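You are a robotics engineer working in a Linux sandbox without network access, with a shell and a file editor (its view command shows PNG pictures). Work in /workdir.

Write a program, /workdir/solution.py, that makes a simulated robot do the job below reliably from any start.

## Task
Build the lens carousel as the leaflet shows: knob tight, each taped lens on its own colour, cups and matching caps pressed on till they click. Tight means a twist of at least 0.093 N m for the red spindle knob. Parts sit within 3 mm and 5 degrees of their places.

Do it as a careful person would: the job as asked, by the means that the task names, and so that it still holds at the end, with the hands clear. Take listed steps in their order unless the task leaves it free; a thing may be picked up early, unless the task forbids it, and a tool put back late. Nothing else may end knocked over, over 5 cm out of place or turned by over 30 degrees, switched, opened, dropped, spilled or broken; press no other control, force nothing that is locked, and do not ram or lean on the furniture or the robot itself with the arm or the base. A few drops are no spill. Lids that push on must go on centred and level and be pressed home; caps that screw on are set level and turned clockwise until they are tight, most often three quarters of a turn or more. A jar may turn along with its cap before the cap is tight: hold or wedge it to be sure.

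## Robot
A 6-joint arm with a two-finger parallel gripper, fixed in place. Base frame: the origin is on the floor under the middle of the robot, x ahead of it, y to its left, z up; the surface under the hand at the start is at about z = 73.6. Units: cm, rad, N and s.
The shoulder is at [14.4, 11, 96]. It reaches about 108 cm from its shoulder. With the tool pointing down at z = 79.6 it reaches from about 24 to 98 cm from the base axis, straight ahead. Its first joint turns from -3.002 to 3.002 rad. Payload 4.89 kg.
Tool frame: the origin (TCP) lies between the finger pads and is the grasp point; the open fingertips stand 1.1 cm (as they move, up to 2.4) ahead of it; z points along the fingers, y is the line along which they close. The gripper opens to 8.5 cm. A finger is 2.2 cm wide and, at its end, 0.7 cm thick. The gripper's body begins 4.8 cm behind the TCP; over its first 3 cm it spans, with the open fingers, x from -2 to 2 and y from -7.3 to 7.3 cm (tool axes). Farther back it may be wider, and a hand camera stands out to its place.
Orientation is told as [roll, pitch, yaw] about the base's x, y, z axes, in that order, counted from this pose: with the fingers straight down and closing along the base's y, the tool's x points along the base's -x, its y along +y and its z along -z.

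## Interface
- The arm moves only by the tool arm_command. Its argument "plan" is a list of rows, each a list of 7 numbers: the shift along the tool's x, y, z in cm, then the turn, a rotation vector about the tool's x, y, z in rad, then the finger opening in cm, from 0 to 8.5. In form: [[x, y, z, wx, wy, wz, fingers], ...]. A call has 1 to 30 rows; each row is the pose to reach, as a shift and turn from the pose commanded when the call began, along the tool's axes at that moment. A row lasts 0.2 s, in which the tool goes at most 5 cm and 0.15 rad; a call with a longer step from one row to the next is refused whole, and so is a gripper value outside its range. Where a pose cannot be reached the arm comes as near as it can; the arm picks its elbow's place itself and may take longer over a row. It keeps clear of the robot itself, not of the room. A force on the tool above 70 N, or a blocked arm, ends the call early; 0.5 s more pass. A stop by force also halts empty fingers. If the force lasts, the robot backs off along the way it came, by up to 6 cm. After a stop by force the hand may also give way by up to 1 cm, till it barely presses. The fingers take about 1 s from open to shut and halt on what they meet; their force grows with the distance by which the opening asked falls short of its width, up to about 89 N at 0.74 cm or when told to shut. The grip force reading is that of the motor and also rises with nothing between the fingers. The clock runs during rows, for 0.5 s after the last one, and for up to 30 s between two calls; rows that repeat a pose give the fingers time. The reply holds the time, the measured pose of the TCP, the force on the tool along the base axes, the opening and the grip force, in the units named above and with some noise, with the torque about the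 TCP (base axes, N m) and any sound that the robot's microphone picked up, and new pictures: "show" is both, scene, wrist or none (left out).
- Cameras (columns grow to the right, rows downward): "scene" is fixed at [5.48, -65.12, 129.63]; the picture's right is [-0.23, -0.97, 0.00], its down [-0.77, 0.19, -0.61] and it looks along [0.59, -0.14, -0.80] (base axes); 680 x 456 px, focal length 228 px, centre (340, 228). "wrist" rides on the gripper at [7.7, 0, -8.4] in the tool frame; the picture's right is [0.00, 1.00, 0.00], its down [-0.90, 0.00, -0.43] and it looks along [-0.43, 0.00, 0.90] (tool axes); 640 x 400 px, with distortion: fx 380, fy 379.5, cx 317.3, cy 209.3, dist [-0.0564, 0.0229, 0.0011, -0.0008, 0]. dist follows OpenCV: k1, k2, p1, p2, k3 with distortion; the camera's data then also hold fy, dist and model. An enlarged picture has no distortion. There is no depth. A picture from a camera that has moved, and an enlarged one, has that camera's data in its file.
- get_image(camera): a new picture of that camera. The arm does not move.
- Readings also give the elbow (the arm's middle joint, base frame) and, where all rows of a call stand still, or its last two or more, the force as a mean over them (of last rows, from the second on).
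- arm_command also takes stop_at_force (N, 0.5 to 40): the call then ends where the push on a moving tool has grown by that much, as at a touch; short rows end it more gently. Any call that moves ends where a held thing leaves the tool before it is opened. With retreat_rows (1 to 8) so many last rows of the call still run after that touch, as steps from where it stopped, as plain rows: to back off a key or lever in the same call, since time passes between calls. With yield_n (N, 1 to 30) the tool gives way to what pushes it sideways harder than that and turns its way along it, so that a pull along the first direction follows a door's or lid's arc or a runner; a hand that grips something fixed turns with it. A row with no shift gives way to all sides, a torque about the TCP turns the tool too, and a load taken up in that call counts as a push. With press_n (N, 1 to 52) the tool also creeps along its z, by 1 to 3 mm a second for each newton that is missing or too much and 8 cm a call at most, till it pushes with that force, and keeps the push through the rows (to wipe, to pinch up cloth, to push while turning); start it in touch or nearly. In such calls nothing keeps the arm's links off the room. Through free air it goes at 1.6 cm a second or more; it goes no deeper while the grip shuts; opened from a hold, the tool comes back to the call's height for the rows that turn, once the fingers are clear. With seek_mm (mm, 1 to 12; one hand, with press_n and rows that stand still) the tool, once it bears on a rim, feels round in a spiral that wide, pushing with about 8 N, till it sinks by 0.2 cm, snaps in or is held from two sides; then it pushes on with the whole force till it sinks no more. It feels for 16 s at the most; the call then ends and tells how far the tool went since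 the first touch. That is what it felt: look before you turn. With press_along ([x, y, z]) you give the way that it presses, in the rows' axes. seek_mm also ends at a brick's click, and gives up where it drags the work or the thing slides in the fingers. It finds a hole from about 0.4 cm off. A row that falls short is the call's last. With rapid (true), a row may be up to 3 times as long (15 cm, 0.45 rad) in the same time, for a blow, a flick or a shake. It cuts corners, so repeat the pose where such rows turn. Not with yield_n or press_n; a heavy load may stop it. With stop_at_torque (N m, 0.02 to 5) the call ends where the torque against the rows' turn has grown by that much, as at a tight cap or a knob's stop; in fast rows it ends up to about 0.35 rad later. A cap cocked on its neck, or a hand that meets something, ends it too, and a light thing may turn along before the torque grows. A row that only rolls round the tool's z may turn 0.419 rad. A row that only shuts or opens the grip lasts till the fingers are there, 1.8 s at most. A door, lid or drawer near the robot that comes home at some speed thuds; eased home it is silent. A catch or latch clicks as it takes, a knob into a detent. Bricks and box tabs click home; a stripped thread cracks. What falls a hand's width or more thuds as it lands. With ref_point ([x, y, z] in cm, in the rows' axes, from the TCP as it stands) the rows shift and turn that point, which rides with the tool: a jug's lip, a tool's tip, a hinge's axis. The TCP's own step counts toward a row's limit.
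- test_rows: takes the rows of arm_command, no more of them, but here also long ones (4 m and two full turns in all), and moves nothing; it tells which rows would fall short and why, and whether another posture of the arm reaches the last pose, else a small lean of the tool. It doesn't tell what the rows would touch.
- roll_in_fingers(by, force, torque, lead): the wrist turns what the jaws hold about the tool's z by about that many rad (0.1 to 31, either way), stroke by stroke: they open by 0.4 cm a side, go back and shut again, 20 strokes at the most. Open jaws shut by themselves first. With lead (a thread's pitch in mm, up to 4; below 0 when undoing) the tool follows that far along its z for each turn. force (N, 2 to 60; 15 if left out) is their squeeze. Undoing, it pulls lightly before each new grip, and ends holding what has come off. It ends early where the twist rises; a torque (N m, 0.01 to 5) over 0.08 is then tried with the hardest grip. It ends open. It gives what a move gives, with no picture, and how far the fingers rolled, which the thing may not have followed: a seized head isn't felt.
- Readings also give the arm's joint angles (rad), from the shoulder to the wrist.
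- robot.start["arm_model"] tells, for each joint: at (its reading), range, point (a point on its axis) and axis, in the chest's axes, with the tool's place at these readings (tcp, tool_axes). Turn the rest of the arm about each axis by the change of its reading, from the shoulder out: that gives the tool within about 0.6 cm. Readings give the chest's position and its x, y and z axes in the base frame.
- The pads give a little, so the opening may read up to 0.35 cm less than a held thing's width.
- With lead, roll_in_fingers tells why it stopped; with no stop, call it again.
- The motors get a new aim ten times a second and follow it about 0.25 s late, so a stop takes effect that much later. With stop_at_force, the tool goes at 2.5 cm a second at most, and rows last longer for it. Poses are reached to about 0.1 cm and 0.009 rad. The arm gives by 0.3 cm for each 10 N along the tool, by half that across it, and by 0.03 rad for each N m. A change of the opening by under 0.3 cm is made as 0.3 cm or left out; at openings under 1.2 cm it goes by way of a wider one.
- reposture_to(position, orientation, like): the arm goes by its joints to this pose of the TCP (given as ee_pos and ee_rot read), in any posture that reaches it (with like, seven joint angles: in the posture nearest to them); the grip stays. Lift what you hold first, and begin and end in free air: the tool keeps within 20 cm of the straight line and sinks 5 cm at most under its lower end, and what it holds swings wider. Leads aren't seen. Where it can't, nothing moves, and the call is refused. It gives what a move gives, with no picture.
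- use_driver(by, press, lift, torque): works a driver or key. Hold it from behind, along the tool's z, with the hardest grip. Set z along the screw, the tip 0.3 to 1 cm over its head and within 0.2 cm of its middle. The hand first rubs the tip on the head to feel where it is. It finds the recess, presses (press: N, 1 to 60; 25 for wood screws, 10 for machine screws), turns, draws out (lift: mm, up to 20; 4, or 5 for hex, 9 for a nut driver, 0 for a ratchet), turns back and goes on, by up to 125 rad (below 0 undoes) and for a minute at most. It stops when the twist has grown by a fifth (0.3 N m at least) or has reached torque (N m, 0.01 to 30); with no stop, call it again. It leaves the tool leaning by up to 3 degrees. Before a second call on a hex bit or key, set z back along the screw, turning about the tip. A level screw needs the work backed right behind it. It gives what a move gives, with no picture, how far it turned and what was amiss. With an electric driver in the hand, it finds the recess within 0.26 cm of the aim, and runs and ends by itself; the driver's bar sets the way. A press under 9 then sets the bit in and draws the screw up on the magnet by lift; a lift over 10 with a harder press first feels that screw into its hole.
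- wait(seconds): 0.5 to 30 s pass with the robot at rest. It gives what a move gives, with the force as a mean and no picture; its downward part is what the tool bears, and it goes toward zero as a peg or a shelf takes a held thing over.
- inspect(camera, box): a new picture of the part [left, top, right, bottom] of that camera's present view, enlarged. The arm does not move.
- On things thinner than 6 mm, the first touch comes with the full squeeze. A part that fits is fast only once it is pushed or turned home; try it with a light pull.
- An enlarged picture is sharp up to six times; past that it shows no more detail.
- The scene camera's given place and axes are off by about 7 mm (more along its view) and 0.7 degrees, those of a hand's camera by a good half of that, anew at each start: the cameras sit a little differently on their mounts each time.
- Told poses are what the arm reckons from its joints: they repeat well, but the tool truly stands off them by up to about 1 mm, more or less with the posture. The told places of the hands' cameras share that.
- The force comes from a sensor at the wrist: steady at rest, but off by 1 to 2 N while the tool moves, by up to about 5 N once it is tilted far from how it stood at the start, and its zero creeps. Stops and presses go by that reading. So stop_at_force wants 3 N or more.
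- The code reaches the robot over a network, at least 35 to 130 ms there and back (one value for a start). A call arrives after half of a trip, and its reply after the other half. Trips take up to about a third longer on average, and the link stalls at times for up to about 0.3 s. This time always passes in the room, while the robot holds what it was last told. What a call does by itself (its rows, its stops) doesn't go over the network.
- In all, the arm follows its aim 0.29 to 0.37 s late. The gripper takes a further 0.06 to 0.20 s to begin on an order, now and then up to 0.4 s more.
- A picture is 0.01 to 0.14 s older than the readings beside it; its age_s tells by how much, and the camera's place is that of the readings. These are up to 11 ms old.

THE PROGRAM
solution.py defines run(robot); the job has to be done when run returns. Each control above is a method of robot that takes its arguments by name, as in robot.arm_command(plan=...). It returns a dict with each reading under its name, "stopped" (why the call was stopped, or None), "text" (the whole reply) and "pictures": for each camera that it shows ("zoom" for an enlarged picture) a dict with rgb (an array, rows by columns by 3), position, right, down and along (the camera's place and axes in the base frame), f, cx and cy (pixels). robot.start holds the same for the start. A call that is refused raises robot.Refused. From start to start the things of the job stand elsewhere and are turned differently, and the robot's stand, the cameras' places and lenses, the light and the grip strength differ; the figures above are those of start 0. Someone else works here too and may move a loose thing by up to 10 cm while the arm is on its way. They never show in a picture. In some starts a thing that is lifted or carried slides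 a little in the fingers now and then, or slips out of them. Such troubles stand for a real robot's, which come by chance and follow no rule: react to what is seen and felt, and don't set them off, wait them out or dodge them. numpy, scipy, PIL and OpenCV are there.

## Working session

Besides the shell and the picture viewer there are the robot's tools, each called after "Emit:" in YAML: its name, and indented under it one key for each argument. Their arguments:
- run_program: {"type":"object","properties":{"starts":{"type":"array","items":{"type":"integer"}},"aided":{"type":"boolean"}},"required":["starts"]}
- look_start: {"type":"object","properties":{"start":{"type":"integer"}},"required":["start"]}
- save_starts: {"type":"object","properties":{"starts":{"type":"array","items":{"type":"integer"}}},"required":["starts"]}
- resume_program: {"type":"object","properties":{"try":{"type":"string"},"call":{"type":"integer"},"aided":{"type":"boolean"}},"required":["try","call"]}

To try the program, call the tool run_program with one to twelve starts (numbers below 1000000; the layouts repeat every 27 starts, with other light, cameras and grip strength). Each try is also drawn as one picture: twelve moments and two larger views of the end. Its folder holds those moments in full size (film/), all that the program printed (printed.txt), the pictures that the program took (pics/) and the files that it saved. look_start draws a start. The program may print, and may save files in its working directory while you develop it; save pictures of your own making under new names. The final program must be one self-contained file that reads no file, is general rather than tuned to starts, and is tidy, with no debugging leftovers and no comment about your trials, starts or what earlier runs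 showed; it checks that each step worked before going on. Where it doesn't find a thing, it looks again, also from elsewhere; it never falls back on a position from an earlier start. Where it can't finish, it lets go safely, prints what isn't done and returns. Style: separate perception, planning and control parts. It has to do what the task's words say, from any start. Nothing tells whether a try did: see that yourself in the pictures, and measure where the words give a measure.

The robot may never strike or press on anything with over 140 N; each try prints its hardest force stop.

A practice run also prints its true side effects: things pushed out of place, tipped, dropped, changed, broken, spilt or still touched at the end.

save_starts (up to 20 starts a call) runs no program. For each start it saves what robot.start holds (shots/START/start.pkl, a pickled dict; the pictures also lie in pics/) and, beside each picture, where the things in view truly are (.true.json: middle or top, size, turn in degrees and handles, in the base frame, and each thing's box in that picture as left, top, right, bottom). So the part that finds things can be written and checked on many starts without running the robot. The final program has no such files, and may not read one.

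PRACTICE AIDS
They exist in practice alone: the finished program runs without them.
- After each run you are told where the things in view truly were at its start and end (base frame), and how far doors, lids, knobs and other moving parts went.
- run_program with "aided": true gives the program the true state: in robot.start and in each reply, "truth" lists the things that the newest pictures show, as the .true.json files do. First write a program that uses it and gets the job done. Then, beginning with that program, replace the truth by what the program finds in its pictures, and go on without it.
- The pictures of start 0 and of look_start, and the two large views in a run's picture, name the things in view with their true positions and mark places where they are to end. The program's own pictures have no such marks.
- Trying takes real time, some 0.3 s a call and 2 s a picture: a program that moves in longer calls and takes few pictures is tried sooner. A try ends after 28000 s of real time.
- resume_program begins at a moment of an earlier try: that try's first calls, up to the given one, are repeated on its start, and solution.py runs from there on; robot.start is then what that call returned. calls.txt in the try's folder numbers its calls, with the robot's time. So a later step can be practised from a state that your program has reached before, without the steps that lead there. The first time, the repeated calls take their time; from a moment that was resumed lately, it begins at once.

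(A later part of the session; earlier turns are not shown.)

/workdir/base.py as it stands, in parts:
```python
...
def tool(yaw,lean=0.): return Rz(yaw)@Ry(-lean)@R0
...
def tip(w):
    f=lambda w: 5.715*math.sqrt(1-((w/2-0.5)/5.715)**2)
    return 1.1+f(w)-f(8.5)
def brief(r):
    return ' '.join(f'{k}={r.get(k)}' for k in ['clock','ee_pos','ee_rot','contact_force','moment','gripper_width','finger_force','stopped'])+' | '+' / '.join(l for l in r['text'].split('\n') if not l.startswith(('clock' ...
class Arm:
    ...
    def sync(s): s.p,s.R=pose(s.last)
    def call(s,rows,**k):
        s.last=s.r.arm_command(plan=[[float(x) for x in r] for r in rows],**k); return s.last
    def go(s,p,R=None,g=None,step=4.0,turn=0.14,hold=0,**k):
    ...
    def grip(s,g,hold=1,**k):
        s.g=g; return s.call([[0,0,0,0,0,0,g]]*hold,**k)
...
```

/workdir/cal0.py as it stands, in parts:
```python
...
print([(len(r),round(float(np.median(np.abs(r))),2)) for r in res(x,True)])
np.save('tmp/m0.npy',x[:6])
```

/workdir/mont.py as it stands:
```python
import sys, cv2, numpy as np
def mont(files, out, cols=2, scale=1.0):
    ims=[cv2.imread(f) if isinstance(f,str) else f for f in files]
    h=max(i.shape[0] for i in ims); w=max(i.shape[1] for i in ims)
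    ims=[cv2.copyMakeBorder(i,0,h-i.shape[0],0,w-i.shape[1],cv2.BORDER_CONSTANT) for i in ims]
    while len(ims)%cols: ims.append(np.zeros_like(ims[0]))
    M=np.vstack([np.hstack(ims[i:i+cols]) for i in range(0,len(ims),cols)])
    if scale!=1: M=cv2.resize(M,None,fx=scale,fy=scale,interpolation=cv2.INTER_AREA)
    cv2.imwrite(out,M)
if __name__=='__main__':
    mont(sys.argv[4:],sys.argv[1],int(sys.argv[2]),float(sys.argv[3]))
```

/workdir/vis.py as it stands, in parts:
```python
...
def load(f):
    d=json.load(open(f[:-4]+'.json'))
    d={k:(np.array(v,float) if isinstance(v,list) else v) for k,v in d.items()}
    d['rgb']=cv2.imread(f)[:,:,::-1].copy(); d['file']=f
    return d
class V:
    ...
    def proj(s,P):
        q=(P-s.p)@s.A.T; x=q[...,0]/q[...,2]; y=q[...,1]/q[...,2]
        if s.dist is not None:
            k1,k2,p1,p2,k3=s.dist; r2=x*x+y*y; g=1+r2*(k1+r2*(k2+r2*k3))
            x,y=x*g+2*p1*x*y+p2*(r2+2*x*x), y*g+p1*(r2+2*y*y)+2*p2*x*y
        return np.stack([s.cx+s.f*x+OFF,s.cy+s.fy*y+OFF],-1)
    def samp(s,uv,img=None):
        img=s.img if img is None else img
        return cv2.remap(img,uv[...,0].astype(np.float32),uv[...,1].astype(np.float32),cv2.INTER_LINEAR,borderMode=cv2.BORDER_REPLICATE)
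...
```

```bash
cd /workdir; cat > prof0.py <<'E'
from vis import *
from mont import mont
import sys
m=np.load('tmp/m0.npy'); z0=73.62
S='runs/005_start0/pics/%03d_zoom.png'; T='runs/003_start0/pics/%03d_zoom.png'
parts={'ring':(17,2,68.1,-30.3,3,1.5),'plat':(20,5,70.8,-53.58,3,4),'knob':(23,7,48.8,-42.5,2,2.2),'collar':(25,9,39.9,-38.6,1.7,1.0),'spin':(28,12,41.57,-53.7,2,8.6),'cup':(31,14,14.3,-66.4,3,2.3),'green':(33,16,25.8,-61.5,3.1,6.8),'white':(35,19,21.3,-72.5,3,7.5),'gcap':(38,21,6.8,-60.8,3,1.4),'yellow':(40,24,52.8,-65.4,3,5),'blue':(43,26,32.2,-85.1,3,6)}
out=[]
for n in sys.argv[1:]:
    s,t,x,y,R,H=parts[n]
    v=V(load(S%s),m); d=np.array([x,y,0])-v.p; d[2]=0; d/=np.linalg.norm(d); e=np.array([d[1],-d[0],0])
    k=min(900/(2*R),900/(H+2))
    rr=np.arange(-R,R,1/k); zz=np.arange(H+1,-1,-1/k)
    P=np.array([x,y,z0])+rr[None,:,None]*e+zz[:,None,None]*np.array([0,0,1.])
    im=v.samp(v.proj(P),(255*(v.rgb/255)**0.55).astype(np.uint8))[:,:,::-1].copy(); o=im.copy()
    for r in np.arange(-3,3.01,0.5):
        u=int((r+R)*k); cv2.line(o,(u,0),(u,2000),(0,255,255),1); cv2.putText(o,'%.1f'%r,(u+2,12),0,0.4,(0,0,255))
    for z in np.arange(0,9,0.5):
        u=int((H+1-z)*k); cv2.line(o,(0,u),(2000,u),(0,255,255),1); cv2.putText(o,'%.1f'%z,(2,u-2),0,0.4,(0,0,255))
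    out.append(cv2.addWeighted(im,0.5,o,0.5,0))
mont(out,'tmp/a.png',2)
E
python3 prof0.py green white yellow blue; cp tmp/a.png tmp/b.png; python3 prof0.py spin plat cup gcap
```

```text
(no output)
```

View /workdir/tmp/b.png

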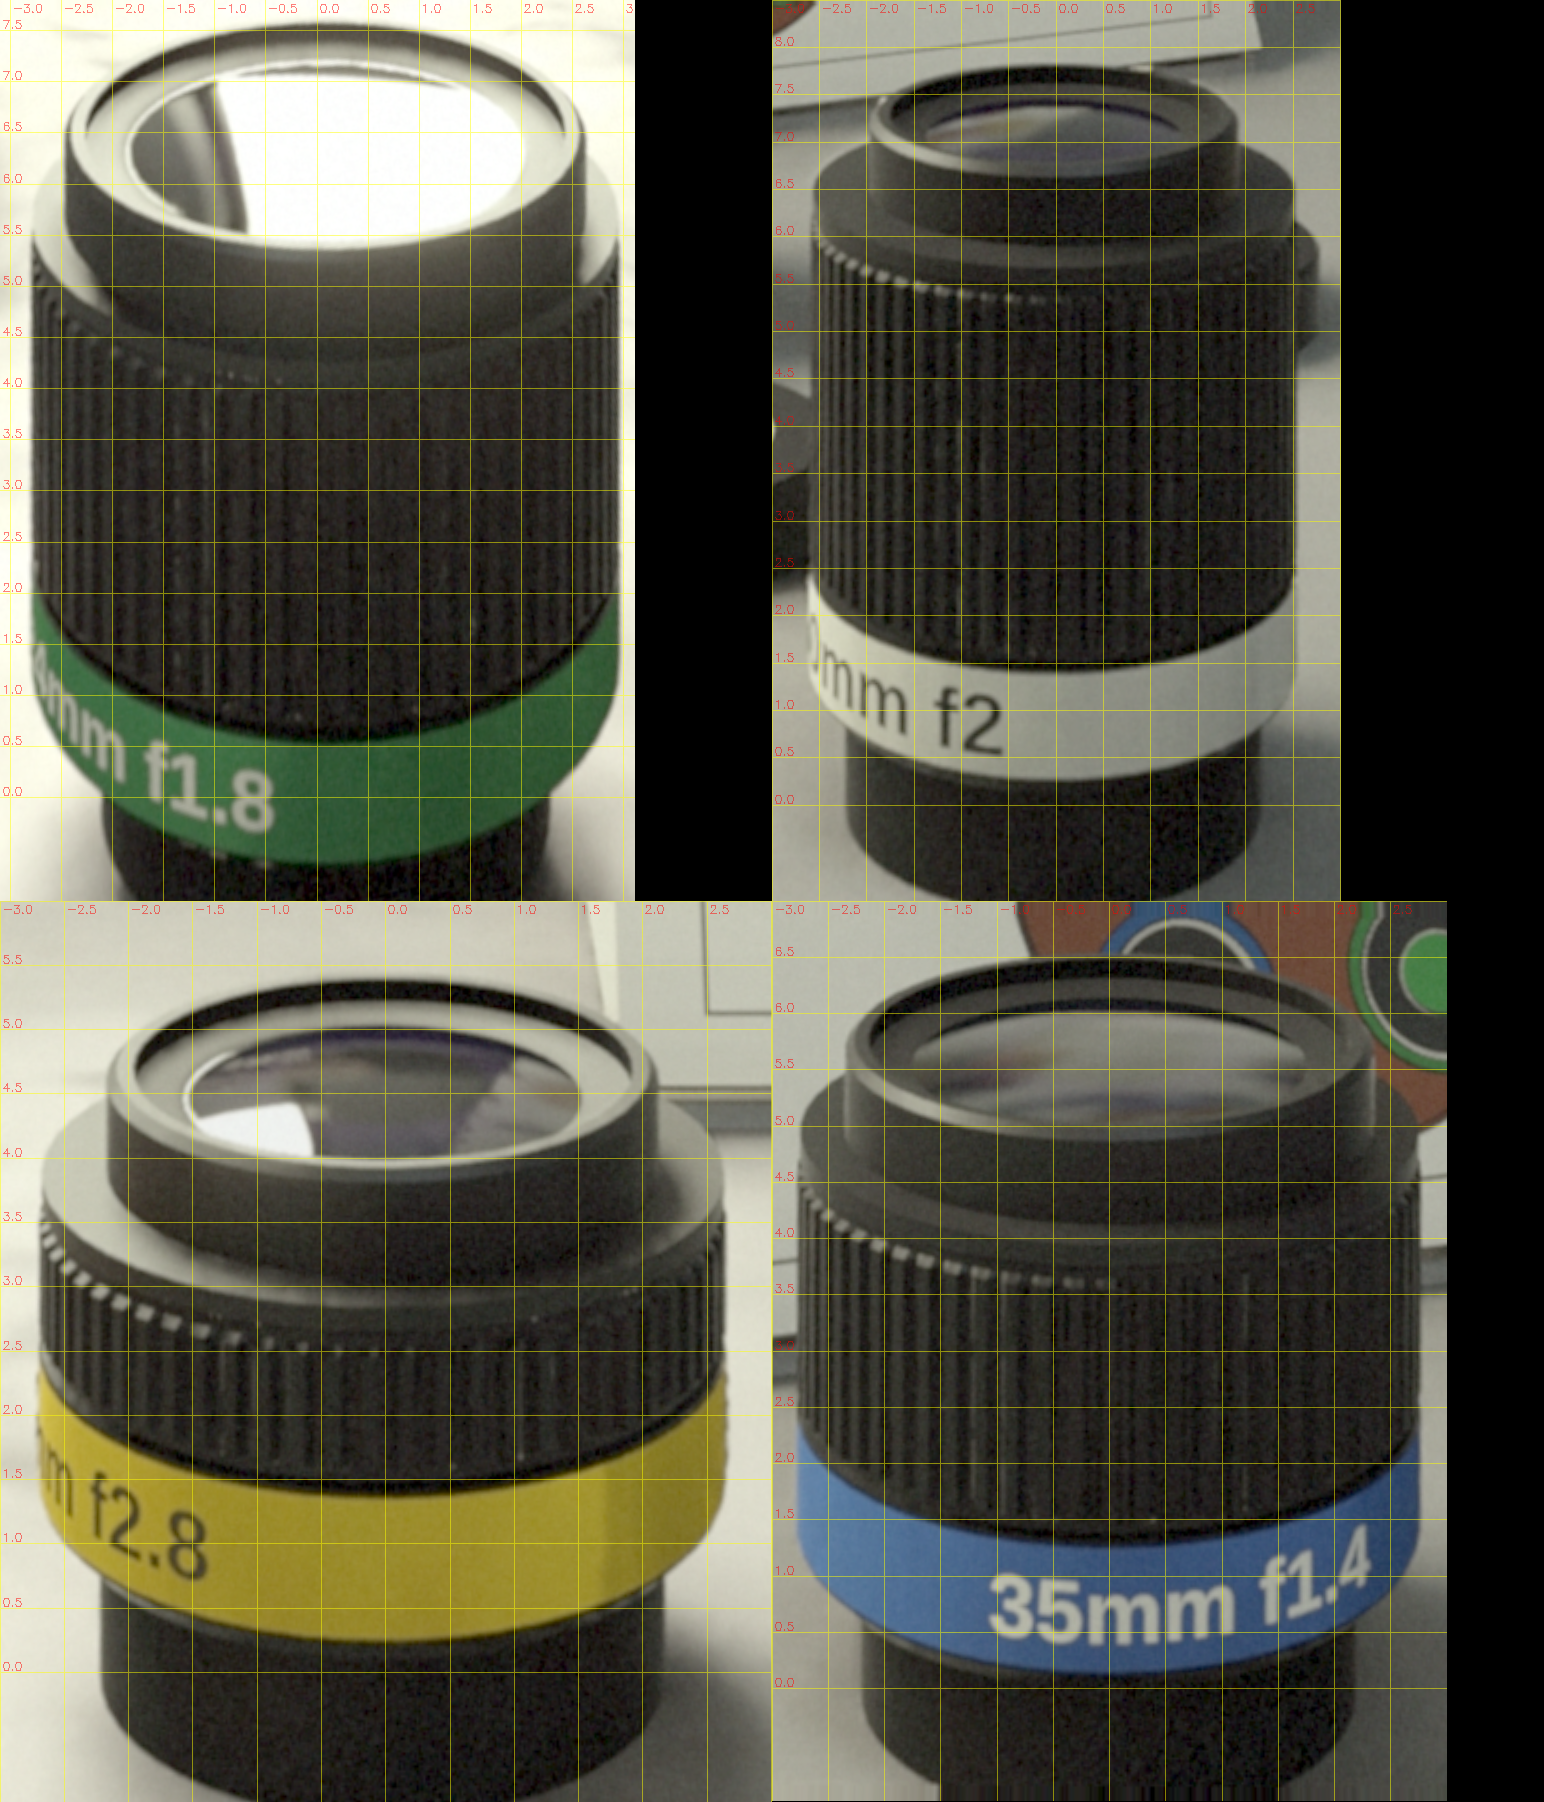

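View /workdir/tmp/a.png

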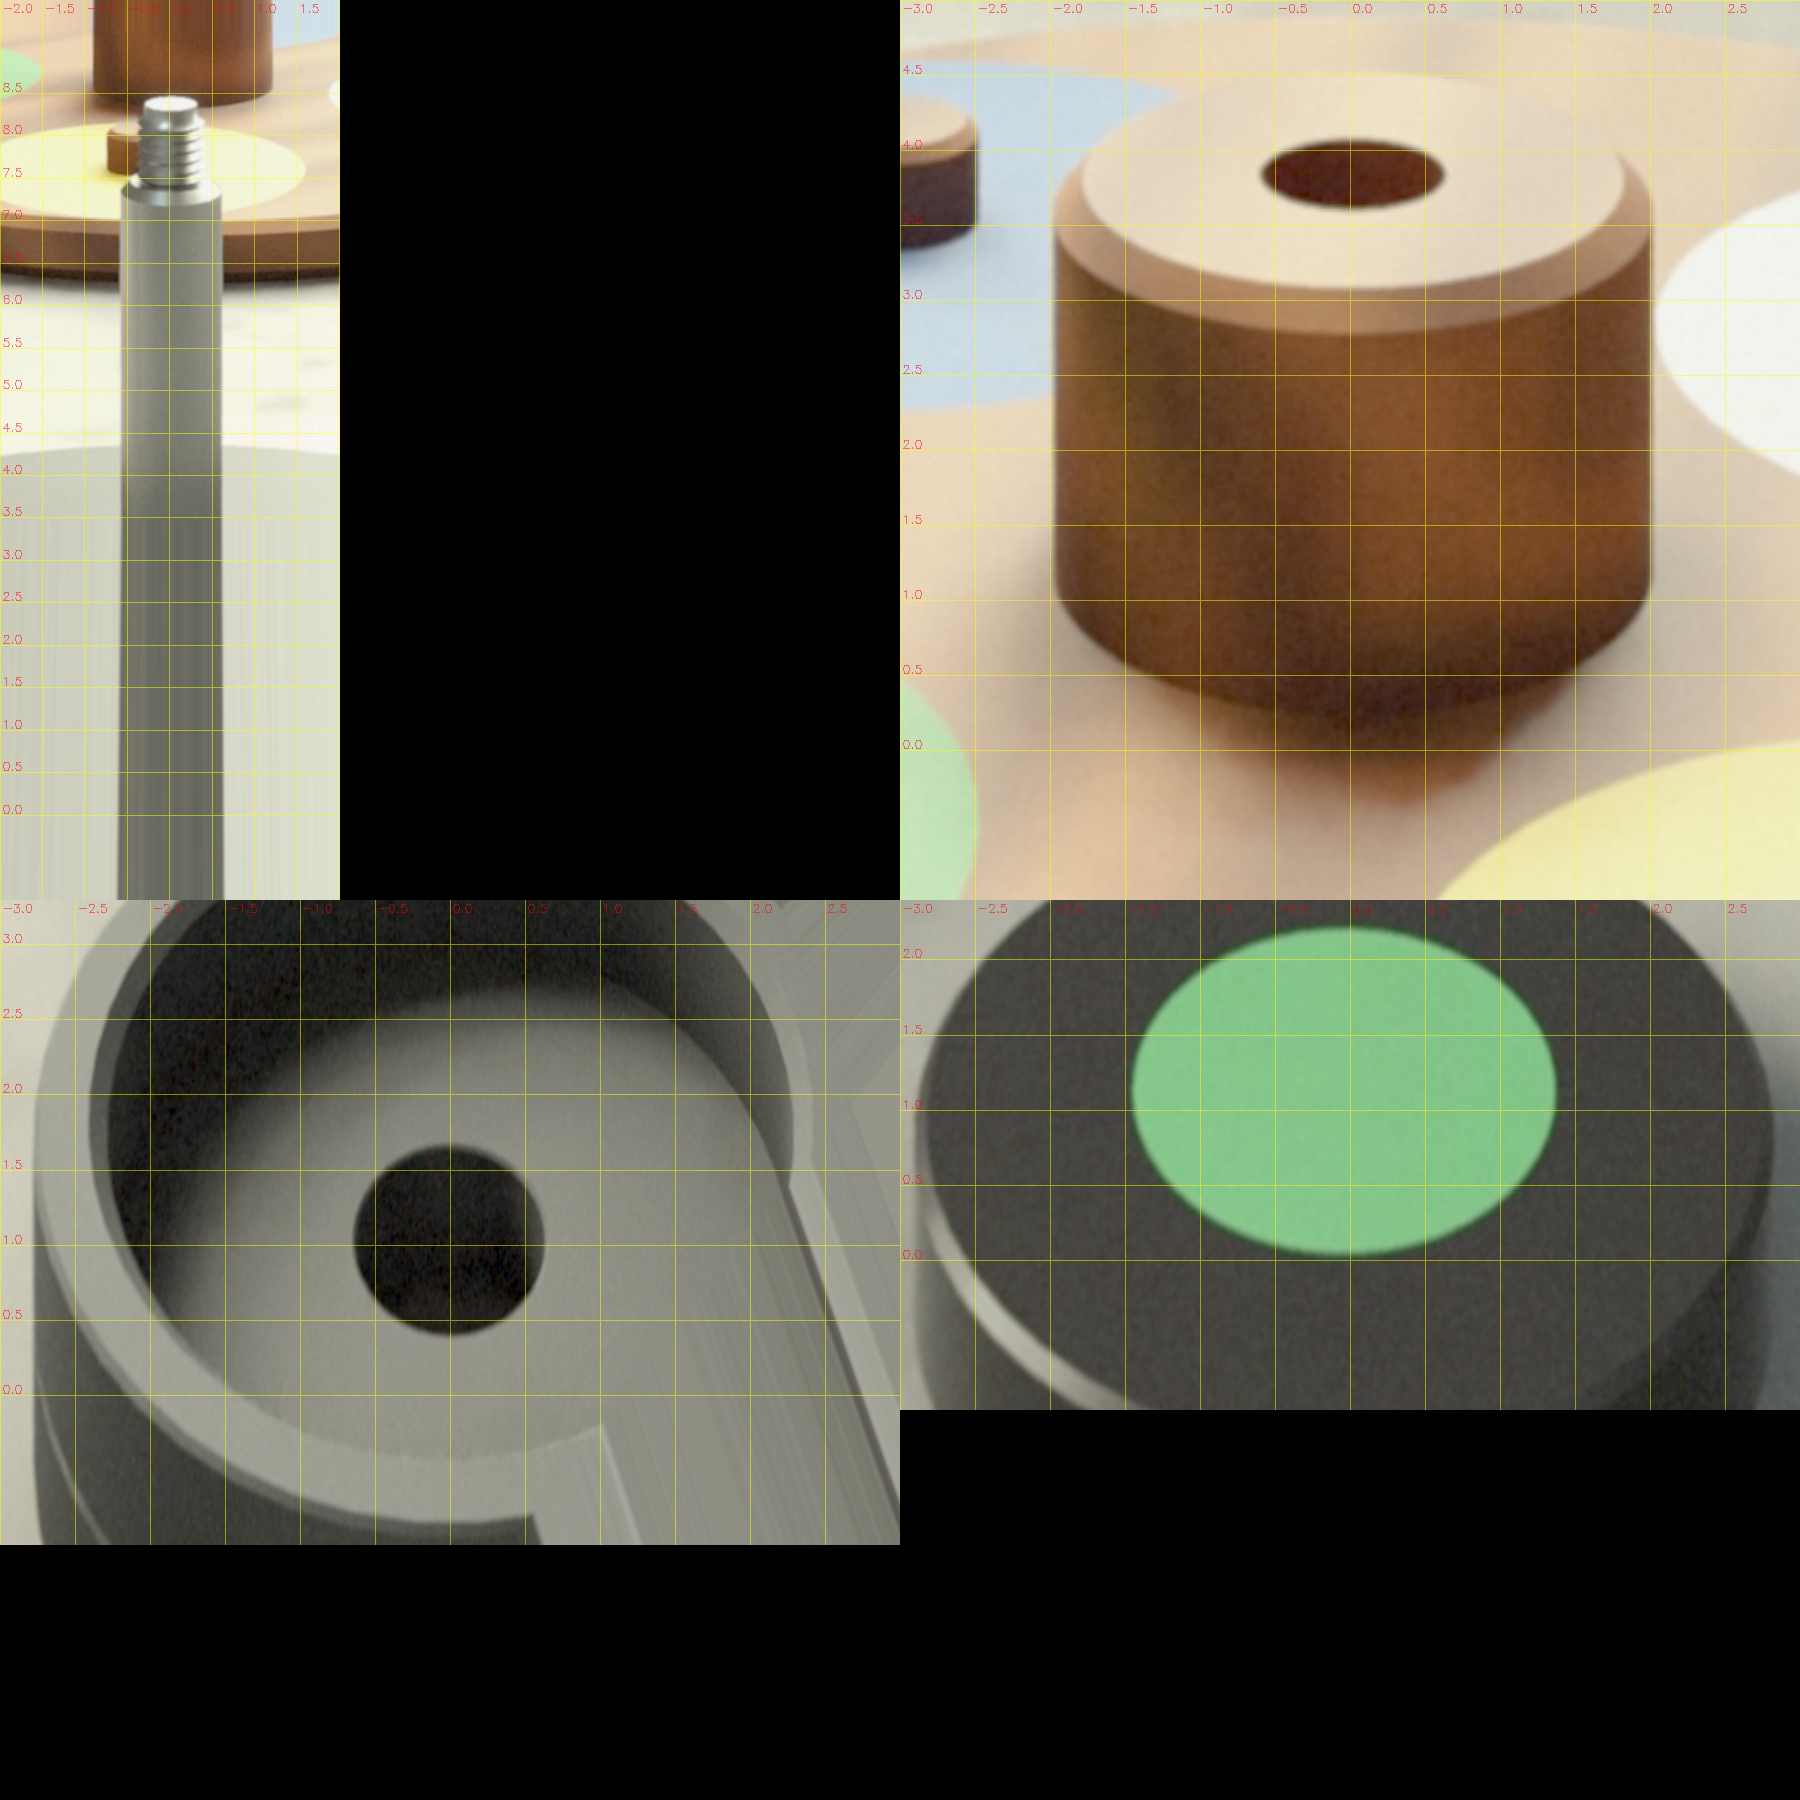

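```bash
cd /workdir; cat > exp.py <<'E'
from base import *
def truth(r): return {t['name']:t for t in r['truth']}
def yaw_of(c): return math.atan2(c[1],c[0]-6)
def pick(a,c,zb,w,above,yaw,safe,sq=0.4):
    R=tool(yaw); z=zb+above+tip(w)
    a.go([a.p[0],a.p[1],safe]); a.go([c[0],c[1],safe],R,g=min(8.5,w+2.2))
    a.go([c[0],c[1],z+9],R,hold=2,show='wrist')
    a.go([c[0],c[1],z+2],R,hold=1)
    a.go([c[0],c[1],z],R,hold=1,step=1,stop_at_force=8)
    r=a.grip(w-sq,hold=2); print('grip',brief(r))
    r=a.go([c[0],c[1],safe],R,hold=2,show='wrist'); print('lift',brief(r))
    return z-zb
def over(a,c,z,yaw,safe):
    R=tool(yaw)
    a.go([c[0],c[1],safe],R,hold=2,show='wrist')
    a.go([c[0],c[1],z+1],R,hold=2)
    r=a.go([c[0],c[1],z],R,hold=2,show='wrist'); print('over',np.round([c[0],c[1],z],2),brief(r))
def down(a,dz,f=6,step=0.5,**k):
    a.sync(); n=int(math.ceil(dz/step))
    r=a.call([[0,0,dz*i/n,0,0,0,a.g] for i in range(1,n+1)]+[[0,0,dz,0,0,0,a.g]]*2,stop_at_force=f,**k); a.sync(); print('down',dz,brief(r)); return r
def leave(a,w,safe):
    r=a.grip(min(8.5,w+1.5)); print('open',brief(r)); a.sync()
    r=a.go([a.p[0],a.p[1],safe],hold=1,show='wrist')
    print('left',[(t['name'],t['centre'],t['yaw'],t['tilt']) for t in r['truth'] if np.hypot(*(np.array(t['centre'][:2])-a.p[:2]))<12])
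E
cat > solution.py <<'E'
import sys,os
sys.path.insert(0,'/workdir')
from exp import *
def run(robot):
    a=Arm(robot); T=truth(robot.start); z0=73.62; safe=z0+17
    F=np.array([41.57,-53.7]); fy=yaw_of(F)
    for n,w,ab,seat in [('nylon glide ring',5.6,0.35,1.6),('pegged wooden platter',4.0,1.7,2.8),('brass collar',2.8,0.2,6.6)]:
        c=T[n]['centre']; print('==',n)
        h=pick(a,c,z0,w,ab,yaw_of(c),safe)
        over(a,F,z0+8.4+0.4+h,fy,safe)
        r=down(a,8.8-seat+0.4); print('bottom at',a.p[2]-h-z0)
        leave(a,w,safe)
    n='red spindle knob'; c=T[n]['centre']; print('==',n)
    h=pick(a,c,z0,3.2,0.5,yaw_of(c),safe)
    over(a,F,z0+8.4+0.4+h,fy,safe)
    r=down(a,1.5,f=4); print('bottom at',a.p[2]-h-z0)
    r=robot.roll_in_fingers(by=20,force=15,torque=0.13,lead=1.25); print(brief(r)); a.last=r; a.sync(); print('bottom at',a.p[2]-h-z0)
    leave(a,3.2,safe)
E
```

```text
(no output)
```

Emit:
run_program:
  starts: [0]
  aided: true

```text
start 0: the program ran to its end; ended at 101 s after 53 calls; force stops 0; side effects: none; picture: runs/006_start0/film.png
truly, at the start (base frame, cm): iron carousel foot middle [41.5, -53.7, 77.8], turned -132.0 degrees; nylon glide ring middle [68.1, -30.3, 74.2], turned -127.0 degrees; pegged wooden platter middle [70.8, -53.5, 75.5], turned 128.0 degrees; brass collar middle [39.9, -38.6, 74.0], turned 173.0 degrees; blue-taped lens middle [32.2, -85.1, 76.5], turned 33.0 degrees; green-taped lens middle [25.8, -61.5, 76.9], turned -153.0 degrees; yellow-taped lens middle [52.8, -65.4, 75.9], turned -29.0 degrees; white-taped lens middle [21.3, -72.5, 77.2], turned 143.0 degrees; red spindle knob middle [48.8, -42.5, 74.6], turned 33.0 degrees; grey lens cup middle [59.3, -34.4, 74.6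], turned 156.0 degrees; blue-dotted cap middle [22.9, -86.9, 74.2], turned 175.0 degrees; grey lens cup middle [32.0, -41.0, 74.6], turned 149.0 degrees; green-dotted cap middle [6.8, -60.8, 74.2], turned 35.0 degrees; grey lens cup middle [22.2, -51.0, 74.6], turned 72.0 degrees; yellow-dotted cap middle [6.9, -75.8, 74.2], turned -125.0 degrees; grey lens cup middle [14.3, -66.4, 74.6], turned -48.0 degrees
truly, at the end (base frame, cm): iron carousel foot middle [41.5, -53.7, 77.8], turned -132.0 degrees; pegged wooden platter middle [41.5, -53.7, 78.3], turned 107.0 degrees; brass collar middle [41.5, -53.7, 80.6], turned 167.0 degrees; blue-taped lens middle [32.2, -85.1, 76.5], turned 33.0 degrees; green-taped lens middle [25.8, -61.5, 76.9], turned -153.0 degrees; yellow-taped lens middle [52.8, -65.4, 75.9], turned -29.0 degrees; white-taped lens middle [21.3, -72.5, 77.2], turned 143.0 degrees; red spindle knob middle [48.8, -42.5, 74.6], turned 33.0 degrees; grey lens cup middle [59.3, -34.4, 74.6], turned 156.0 degrees; blue-dotted cap middle [22.9, -86.9, 74.2], turned 175.0 degrees; grey lens cup middle [32.0, -41.0, 74.6], turned 149.0 degrees; green-dotted cap middle [6.8, -60.8, 74.2], turned 35.0 degrees; grey lens cup middle [22.2, -51.0, 74.6], turned 72.0 degrees; yellow-dotted cap middle [6.9, -75.8, 74.2], turned -125.0 degrees; grey lens cup middle [14.3, -66.4, 74.6], turned -48.0 degrees; white-dotted cap middle [27.7, -78.2, 74.2], turned 17.0 degrees
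84] contact_force=[0.2, 0.6, 0.3] moment=[-0.06, 0.04, -0.01] gripper_width=4.31 finger_force=0.1 stopped=None | mean force: [0.26, 0.42, 0.59] / joints allow a turn about the tool's z of: [3.142, -2.793]
left [('iron carousel foot', [41.5, -53.7, 77.8], -132.0, 0), ('nylon glide ring', [41.6, -53.7, 75.8], -161.0, 0), ('pegged wooden platter', [41.5, -53.7, 78.3], 109.0, 0), ('brass collar', [41.5, -53.7, 80.6], 166.0, 0)]
== red spindle knob
grip clock=77.7 ee_pos=[48.74, -42.83, 79.14] ee_rot=[-0.021, -0.012, -0.792] contact_force=[0.3, -0.5, 0.2] moment=[0.06, 0.03, -0.01] gripper_width=2.75 finger_force=0.0 stopped=None | mean force: [-0.06, -0.52, 2.32] / joints allow a turn about the tool's z of: [3.142, -2.793]
lift clock=79.5 ee_pos=[48.81, -42.46, 90.62] ee_rot=[-0.002, -0.004, -0.785] contact_force=[-0.3, -0.3, -0.3] moment=[0.05, -0.02, 0.0] gripper_width=2.75 finger_force=0.0 stopped=None | mean force: [-0.37, -0.17, 0.28] / joints allow a turn about the tool's z of: [3.142, -2.793]
over [ 41.57 -53.7   85.32] clock=84.3 ee_pos=[41.54, -53.66, 85.3] ee_rot=[0.0, 0.002, -0.983] contact_force=[0.6, -0.3, 0.3] moment=[0.07, 0.1, -0.01] gripper_width=2.75 finger_force=0.0 stopped=None | mean force: [0.45, -0.36, 0.19] / joints allow a turn about the tool's z of: [3.142, -2.793]
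down 1.5 clock=86.1 ee_pos=[41.58, -53.7, 83.89] ee_rot=[0.0, 0.002, -0.983] contact_force=[0.1, 0.1, -0.1] moment=[0.0, 0.01, -0.01] gripper_width=2.75 finger_force=0.0 stopped=None | mean force: [-0.04, -0.02, -0.02] / joints allow a turn about the tool's z of: [3.142, -2.793]
bottom at 7.374484736813372
clock=98.5 ee_pos=[41.55, -53.72, 83.9] ee_rot=[-0.002, 0.002, -0.998] contact_force=[0.3, 0.3, 0.1] moment=[-0.01, 0.04, -0.02] gripper_width=1.41 finger_force=0.1 stopped=the twist at the wrist rose to the torque asked for | mean force: [0.4, 0.31, 0.01] / fingers rolled: 0.0 / strokes: 2 / stopped: the twist at the wrist rose to the torque asked for
bottom at 7.384484736813377
open clock=100.0 ee_pos=[41.55, -53.72, 83.9] ee_rot=[-0.002, 0.002, -0.998] contact_force=[0.4, 0.4, 0.1] moment=[-0.05, 0.07, -0.01] gripper_width=4.67 finger_force=0.1 stopped=None | mean force: [0.41, 0.35, 0.04] / joints allow a turn about the tool's z of: [3.142, -2.793]
left [('iron carousel foot', [41.5, -53.7, 77.8], -132.0, 0), ('nylon glide ring', [41.5, -53.7, 75.8], -162.0, 0), ('pegged wooden platter', [41.5, -53.7, 78.3], 107.0, 0), ('brass collar', [41.5, -53.7, 80.6], 167.0, 0)]
```

```bash
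cd /workdir; sed 's/ \/ joints allow.*//' runs/006_start0/printed.txt | cut -c1-330; python3 mont.py tmp/a.png 5 0.6 $(ls runs/006_start0/pics/*wrist.png | tail -n +2)
```

```text
== nylon glide ring
grip clock=9.7 ee_pos=[68.12, -30.24, 76.0] ee_rot=[0.002, 0.0, -0.455] contact_force=[0.1, -0.2, 0.9] moment=[0.02, 0.0, 0.0] gripper_width=5.47 finger_force=16.8 stopped=None | mean force: [-0.21, -0.2, 0.71]
lift clock=11.6 ee_pos=[68.08, -30.29, 90.61] ee_rot=[0.0, 0.004, -0.456] contact_force=[0.1, -0.1, -0.9] moment=[0.02, 0.01, -0.02] gripper_width=5.47 finger_force=17.2 stopped=None | mean force: [-0.19, 0.04, -0.49]
over [ 41.57 -53.7   84.79] clock=17.7 ee_pos=[41.53, -53.74, 84.77] ee_rot=[-0.005, 0.0, -0.99] contact_force=[0.7, 0.6, -0.2] moment=[-0.08, 0.1, 0.0] gripper_width=5.47 finger_force=16.6 stopped=None | mean force: [0.38, 0.34, -0.03]
down 7.600000000000001 clock=21.9 ee_pos=[41.58, -53.75, 77.57] ee_rot=[-0.005, -0.002, -0.99] contact_force=[0.1, -0.9, 0.5] moment=[0.13, 0.03, -0.01] gripper_width=5.43 finger_force=13.6 stopped=stopped in row 18: the force on the tool changed by as much as was asked; the commanded pose now lies on the row's line, as far alon
bottom at 1.5808722925413292
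open clock=23.2 ee_pos=[41.58, -53.75, 77.57] ee_rot=[-0.005, -0.002, -0.99] contact_force=[0.4, -0.6, 0.3] moment=[0.11, 0.06, 0.0] gripper_width=7.09 finger_force=0.0 stopped=None | mean force: [0.4, -0.69, 0.29]
left [('iron carousel foot', [41.5, -53.7, 77.8], -132.0, 0), ('nylon glide ring', [41.6, -53.7, 75.8], -160.0, 0)]
== pegged wooden platter
grip clock=34.6 ee_pos=[70.73, -53.47, 77.69] ee_rot=[-0.002, -0.007, -0.693] contact_force=[0.6, -0.7, 0.9] moment=[0.07, 0.1, 0.0] gripper_width=3.88 finger_force=26.1 stopped=None | mean force: [0.52, -0.52, 0.63]
lift clock=36.6 ee_pos=[70.91, -53.51, 90.62] ee_rot=[0.002, 0.007, -0.693] contact_force=[0.0, 0.3, -3.1] moment=[-0.02, 0.0, -0.02] gripper_width=3.88 finger_force=23.2 stopped=None | mean force: [0.02, 0.35, -2.44]
over [ 41.57 -53.7   86.42] clock=42.0 ee_pos=[41.52, -53.7, 86.43] ee_rot=[-0.003, 0.0, -0.983] contact_force=[-0.3, 0.1, -2.9] moment=[0.0, -0.05, 0.0] gripper_width=3.88 finger_force=22.4 stopped=None | mean force: [0.14, 0.11, -2.66]
down 6.400000000000001 clock=45.5 ee_pos=[41.5, -53.66, 80.51] ee_rot=[-0.003, 0.0, -0.983] contact_force=[-0.1, -0.1, -3.1] moment=[-0.02, -0.02, -0.01] gripper_width=3.88 finger_force=22.9 stopped=stopped in row 14: the force on the tool changed by as much as was asked; the commanded pose now lies on the row's line, as far alo
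bottom at 2.88798657051278
open clock=46.9 ee_pos=[41.5, -53.66, 80.52] ee_rot=[-0.003, 0.0, -0.983] contact_force=[-0.1, 0.4, -0.3] moment=[-0.04, -0.02, -0.01] gripper_width=5.53 finger_force=0.0 stopped=None | mean force: [-0.14, 0.23, -0.91]
left [('iron carousel foot', [41.5, -53.7, 77.8], -132.0, 0), ('nylon glide ring', [41.6, -53.7, 75.8], -161.0, 0), ('pegged wooden platter', [41.5, -53.7, 78.3], 109.0, 0)]
== brass collar
grip clock=58.0 ee_pos=[39.95, -38.6, 76.24] ee_rot=[-0.007, 0.0, -0.857] contact_force=[-0.4, 0.1, -0.1] moment=[-0.01, -0.07, -0.01] gripper_width=2.72 finger_force=24.4 stopped=None | mean force: [-0.39, 0.06, 0.01]
lift clock=59.9 ee_pos=[39.77, -38.59, 90.63] ee_rot=[0.005, 0.0, -0.848] contact_force=[0.4, 0.1, -1.2] moment=[-0.01, 0.05, -0.02] gripper_width=2.72 finger_force=24.4 stopped=None | mean force: [0.04, 0.38, -0.57]
over [ 41.57 -53.7   85.05] clock=64.8 ee_pos=[41.55, -53.68, 84.97] ee_rot=[0.003, -0.004, -0.984] contact_force=[0.2, -0.3, 0.3] moment=[0.06, 0.02, -0.01] gripper_width=2.72 finger_force=24.8 stopped=None | mean force: [0.12, -0.07, 0.15]
down 2.600000000000001 clock=66.9 ee_pos=[41.57, -53.73, 82.84] ee_rot=[0.003, -0.004, -0.984] contact_force=[0.1, 0.3, 1.0] moment=[-0.05, -0.01, 0.0] gripper_width=2.72 finger_force=24.1 stopped=stopped in row 7: the force on the tool changed by as much as was asked; the commanded pose now lies on the row's line, as far along 
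bottom at 6.588934958105085
open clock=68.2 ee_pos=[41.57, -53.73, 82.84] ee_rot=[0.003, -0.004, -0.984] contact_force=[0.2, 0.6, 0.3] moment=[-0.06, 0.04, -0.01] gripper_width=4.31 finger_force=0.1 stopped=None | mean force: [0.26, 0.42, 0.59]
left [('iron carousel foot', [41.5, -53.7, 77.8], -132.0, 0), ('nylon glide ring', [41.6, -53.7, 75.8], -161.0, 0), ('pegged wooden platter', [41.5, -53.7, 78.3], 109.0, 0), ('brass collar', [41.5, -53.7, 80.6], 166.0, 0)]
== red spindle knob
grip clock=77.7 ee_pos=[48.74, -42.83, 79.14] ee_rot=[-0.021, -0.012, -0.792] contact_force=[0.3, -0.5, 0.2] moment=[0.06, 0.03, -0.01] gripper_width=2.75 finger_force=0.0 stopped=None | mean force: [-0.06, -0.52, 2.32]
lift clock=79.5 ee_pos=[48.81, -42.46, 90.62] ee_rot=[-0.002, -0.004, -0.785] contact_force=[-0.3, -0.3, -0.3] moment=[0.05, -0.02, 0.0] gripper_width=2.75 finger_force=0.0 stopped=None | mean force: [-0.37, -0.17, 0.28]
over [ 41.57 -53.7   85.32] clock=84.3 ee_pos=[41.54, -53.66, 85.3] ee_rot=[0.0, 0.002, -0.983] contact_force=[0.6, -0.3, 0.3] moment=[0.07, 0.1, -0.01] gripper_width=2.75 finger_force=0.0 stopped=None | mean force: [0.45, -0.36, 0.19]
down 1.5 clock=86.1 ee_pos=[41.58, -53.7, 83.89] ee_rot=[0.0, 0.002, -0.983] contact_force=[0.1, 0.1, -0.1] moment=[0.0, 0.01, -0.01] gripper_width=2.75 finger_force=0.0 stopped=None | mean force: [-0.04, -0.02, -0.02]
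bottom at 7.374484736813372
clock=98.5 ee_pos=[41.55, -53.72, 83.9] ee_rot=[-0.002, 0.002, -0.998] contact_force=[0.3, 0.3, 0.1] moment=[-0.01, 0.04, -0.02] gripper_width=1.41 finger_force=0.1 stopped=the twist at the wrist rose to the torque asked for | mean force: [0.4, 0.31, 0.01] / fingers rolled: 0.0 / strokes: 2 / stopped: the twist at the wrist rose
bottom at 7.384484736813377
open clock=100.0 ee_pos=[41.55, -53.72, 83.9] ee_rot=[-0.002, 0.002, -0.998] contact_force=[0.4, 0.4, 0.1] moment=[-0.05, 0.07, -0.01] gripper_width=4.67 finger_force=0.1 stopped=None | mean force: [0.41, 0.35, 0.04]
left [('iron carousel foot', [41.5, -53.7, 77.8], -132.0, 0), ('nylon glide ring', [41.5, -53.7, 75.8], -162.0, 0), ('pegged wooden platter', [41.5, -53.7, 78.3], 107.0, 0), ('brass collar', [41.5, -53.7, 80.6], 167.0, 0)]
```

View /workdir/tmp/a.png

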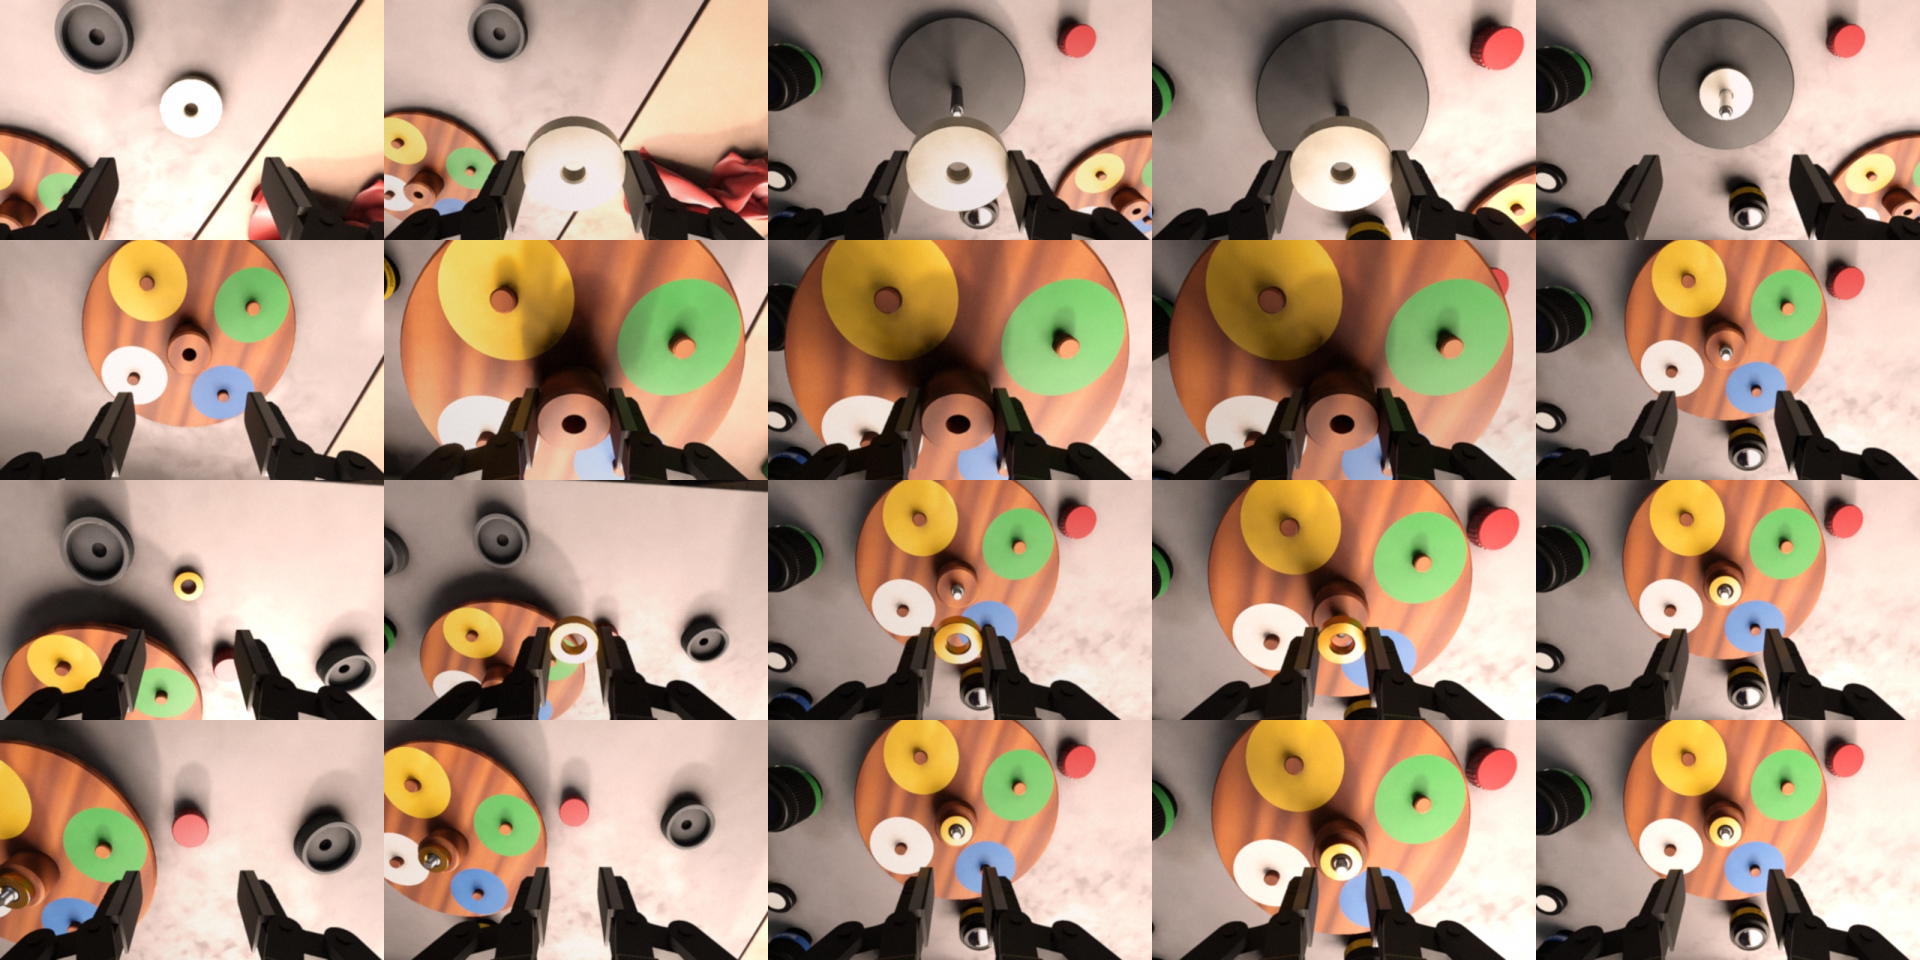

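```bash
cd /workdir; grep -o "stopped=stopped[^|]*|.*" runs/006_start0/printed.txt | head -1; cat runs/006_start0/calls.txt | sed -n 34,42p; cat >> exp.py <<'E'
def best_yaw(c,w,things):
    best=None; az=yaw_of(c)
    for d in np.arange(-1.6,1.61,0.1):
        y=az+d; e=np.array([-math.sin(y),math.cos(y)]); m=3.0
        for q,r in things:
            if np.hypot(*(np.array(q[:2])-c[:2]))<1: continue
            for s in np.linspace(-w/2-3,w/2+3,15):
                m=min(m,np.hypot(*(np.array(c[:2])+s*e-q[:2]))-r-1.1)
        m-=0.1*abs(d)
        if best is None or m>best[0]: best=(m,y)
    return best[1]
E
cat > solution.py <<'E'
import sys,os
sys.path.insert(0,'/workdir')
from exp import *
def run(robot):
    a=Arm(robot); z0=73.62; safe=z0+17
    F=np.array([41.57,-53.7]); fy=yaw_of(F)
    c=np.array([48.8,-42.5]); print('== knob')
    h=pick(a,c,z0,3.2,0.5,best_yaw(c,3.2,[(F,10.2)]),safe)
    over(a,F,z0+8.4+0.4+h,fy,safe)
    r=down(a,1.5,f=4); print('bottom at',a.p[2]-h-z0)
    for i in range(3):
        r=robot.roll_in_fingers(by=20,force=15,torque=0.13,lead=1.25); print(brief(r)); a.last=r; a.sync(); print('bottom at',a.p[2]-h-z0)
        r=robot.get_image(camera='wrist'); print([(t['name'],t['centre'],t['yaw'],t['tilt'],t['foot_top_z']) for t in r['truth'] if np.hypot(*(np.array(t['centre'][:2])-a.p[:2]))<12])
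        if a.last['stopped']: break
    leave(a,3.2,safe)
E
```

```text
stopped=stopped in row 18: the force on the tool changed by as much as was asked; the commanded pose now lies on the row's line, as far along as the tool got | mean force: [-1.05, 1.29, 7.81] / joints allow a turn about the tool's z of: [3.142, -2.793] / stopped in row 18: the force on the tool changed by as much as was asked; the commanded pose now lies on the row's line, as far along as the tool got
34 61.9 s arm_command
35 63.4 s arm_command
36 64.8 s arm_command
37 66.9 s arm_command
38 68.2 s arm_command
39 69.6 s arm_command
40 70.5 s arm_command
41 72.1 s arm_command
42 73.6 s arm_command
```

Emit:
resume_program:
  try: "006_start0"
  call: 39
  aided: true

```text
start 0: the program ran to its end; ended at 266 s after 19 calls; force stops 0; side effects: none; picture: runs/007_start0/film.png
truly, at the start (base frame, cm): iron carousel foot middle [41.5, -53.7, 77.8], turned -132.0 degrees; nylon glide ring middle [68.1, -30.3, 74.2], turned -127.0 degrees; pegged wooden platter middle [70.8, -53.5, 75.5], turned 128.0 degrees; brass collar middle [39.9, -38.6, 74.0], turned 173.0 degrees; blue-taped lens middle [32.2, -85.1, 76.5], turned 33.0 degrees; green-taped lens middle [25.8, -61.5, 76.9], turned -153.0 degrees; yellow-taped lens middle [52.8, -65.4, 75.9], turned -29.0 degrees; white-taped lens middle [21.3, -72.5, 77.2], turned 143.0 degrees; red spindle knob middle [48.8, -42.5, 74.6], turned 33.0 degrees; grey lens cup middle [59.3, -34.4, 74.6], turned 156.0 degrees; blue-dotted cap middle [22.9, -86.9, 74.2], turned 175.0 degrees; grey lens cup middle [32.0, -41.0, 74.6], turned 149.0 degrees; green-dotted cap middle [6.8, -60.8, 74.2], turned 35.0 degrees; grey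 lens cup middle [22.2, -51.0, 74.6], turned 72.0 degrees; yellow-dotted cap middle [6.9, -75.8, 74.2], turned -125.0 degrees; grey lens cup middle [14.3, -66.4, 74.6], turned -48.0 degrees
truly, at the end (base frame, cm): pegged wooden platter middle [41.5, -53.6, 78.3], turned 105.0 degrees; brass collar middle [41.5, -53.6, 80.6], turned 163.0 degrees; blue-taped lens middle [32.2, -85.1, 76.5], turned 33.0 degrees; green-taped lens middle [25.8, -61.5, 76.9], turned -153.0 degrees; yellow-taped lens middle [52.8, -65.4, 75.9], turned -29.0 degrees; white-taped lens middle [21.3, -72.5, 77.2], turned 143.0 degrees; red spindle knob middle [41.5, -53.6, 82.1], turned 112.0 degrees; grey lens cup middle [59.3, -34.4, 74.6], turned 156.0 degrees; blue-dotted cap middle [22.9, -86.9, 74.2], turned 175.0 degrees; grey lens cup middle [32.0, -41.0, 74.6], turned 149.0 degrees; green-dotted cap middle [6.8, -60.8, 74.2], turned 35.0 degrees; grey lens cup middle [22.2, -51.0, 74.6], turned 72.0 degrees; yellow-dotted cap middle [6.9, -75.8, 74.2], turned -125.0 degrees; grey lens cup middle [14.3, -66.4, 74.6], turned -48.0 degrees; white-dotted cap middle [27.7, -78.2, 74.2], turned 17.0 degrees; leaflet middle [45.8, -95.7, 86.8], turned -144.0 degrees
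53.64, 84.56] ee_rot=[0.004, 0.002, 2.51] contact_force=[-0.1, -0.4, -0.2] moment=[0.05, -0.01, -0.01] gripper_width=4.56 finger_force=0.1 stopped=None | mean force: [-0.19, -0.09, -0.11] / fingers rolled: 18.5 / strokes: 7
bottom at 8.044484736813374
[('iron carousel foot', [41.5, -53.7, 77.8], -132.0, 0, [73.6, 82.0]), ('nylon glide ring', [41.6, -53.7, 75.8], -161.0, 0, [75.2, 76.4]), ('pegged wooden platter', [41.5, -53.7, 78.3], 109.0, 0, [76.4, 80.2]), ('brass collar', [41.5, -53.6, 80.6], 167.0, 0, [80.2, 81.0]), ('red spindle knob', [41.5, -53.7, 82.5], 129.0, 0, [81.5, 83.5])]
clock=227.2 ee_pos=[41.52, -53.66, 84.27] ee_rot=[-0.011, 0.001, 2.513] contact_force=[-0.6, 0.3, 0.3] moment=[-0.04, -0.08, -0.01] gripper_width=4.56 finger_force=0.2 stopped=None | mean force: [-0.68, 0.21, 0.16] / fingers rolled: 15.708 / strokes: 6
bottom at 7.754484736813367
[('iron carousel foot', [41.5, -53.7, 77.8], -132.0, 0, [73.6, 82.0]), ('nylon glide ring', [41.6, -53.7, 75.8], -161.0, 0, [75.2, 76.4]), ('pegged wooden platter', [41.5, -53.7, 78.3], 109.0, 0, [76.4, 80.2]), ('brass collar', [41.5, -53.6, 80.6], 167.0, 0, [80.2, 81.0]), ('red spindle knob', [41.5, -53.7, 82.1], -51.0, 0, [81.1, 83.1])]
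clock=263.9 ee_pos=[41.54, -53.67, 84.26] ee_rot=[0.016, 0.002, -0.906] contact_force=[0.3, -0.3, 0.2] moment=[0.05, 0.05, -0.02] gripper_width=4.56 finger_force=0.1 stopped=the twist at the wrist rose to the torque asked for | mean force: [0.29, -0.29, 0.03] / fingers rolled: 3.159 / strokes: 4 / stopped: the twist at the wrist rose to the torque asked for
bottom at 7.7444847368133765
[('iron carousel foot', [41.5, -53.6, 77.8], -136.0, 0, [73.6, 82.0]), ('nylon glide ring', [41.6, -53.6, 75.8], -164.0, 0, [75.2, 76.4]), ('pegged wooden platter', [41.5, -53.6, 78.3], 105.0, 0, [76.4, 80.2]), ('brass collar', [41.5, -53.6, 80.6], 163.0, 0, [80.2, 81.0]), ('red spindle knob', [41.5, -53.6, 82.1], 112.0, 0, [81.1, 83.1])]
open clock=264.9 ee_pos=[41.54, -53.67, 84.25] ee_rot=[0.016, 0.002, -0.906] contact_force=[0.3, -0.3, 0.4] moment=[0.04, 0.04, -0.02] gripper_width=4.56 finger_force=0.0 stopped=None | mean force: [0.37, -0.32, 0.28] / joints allow a turn about the tool's z of: [3.316, -2.618]
left [('iron carousel foot', [41.5, -53.6, 77.8], -136.0, 0), ('nylon glide ring', [41.6, -53.6, 75.8], -164.0, 0), ('pegged wooden platter', [41.5, -53.6, 78.3], 105.0, 0), ('brass collar', [41.5, -53.6, 80.6], 163.0, 0), ('red spindle knob', [41.5, -53.6, 82.1], 112.0, 0)]
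```

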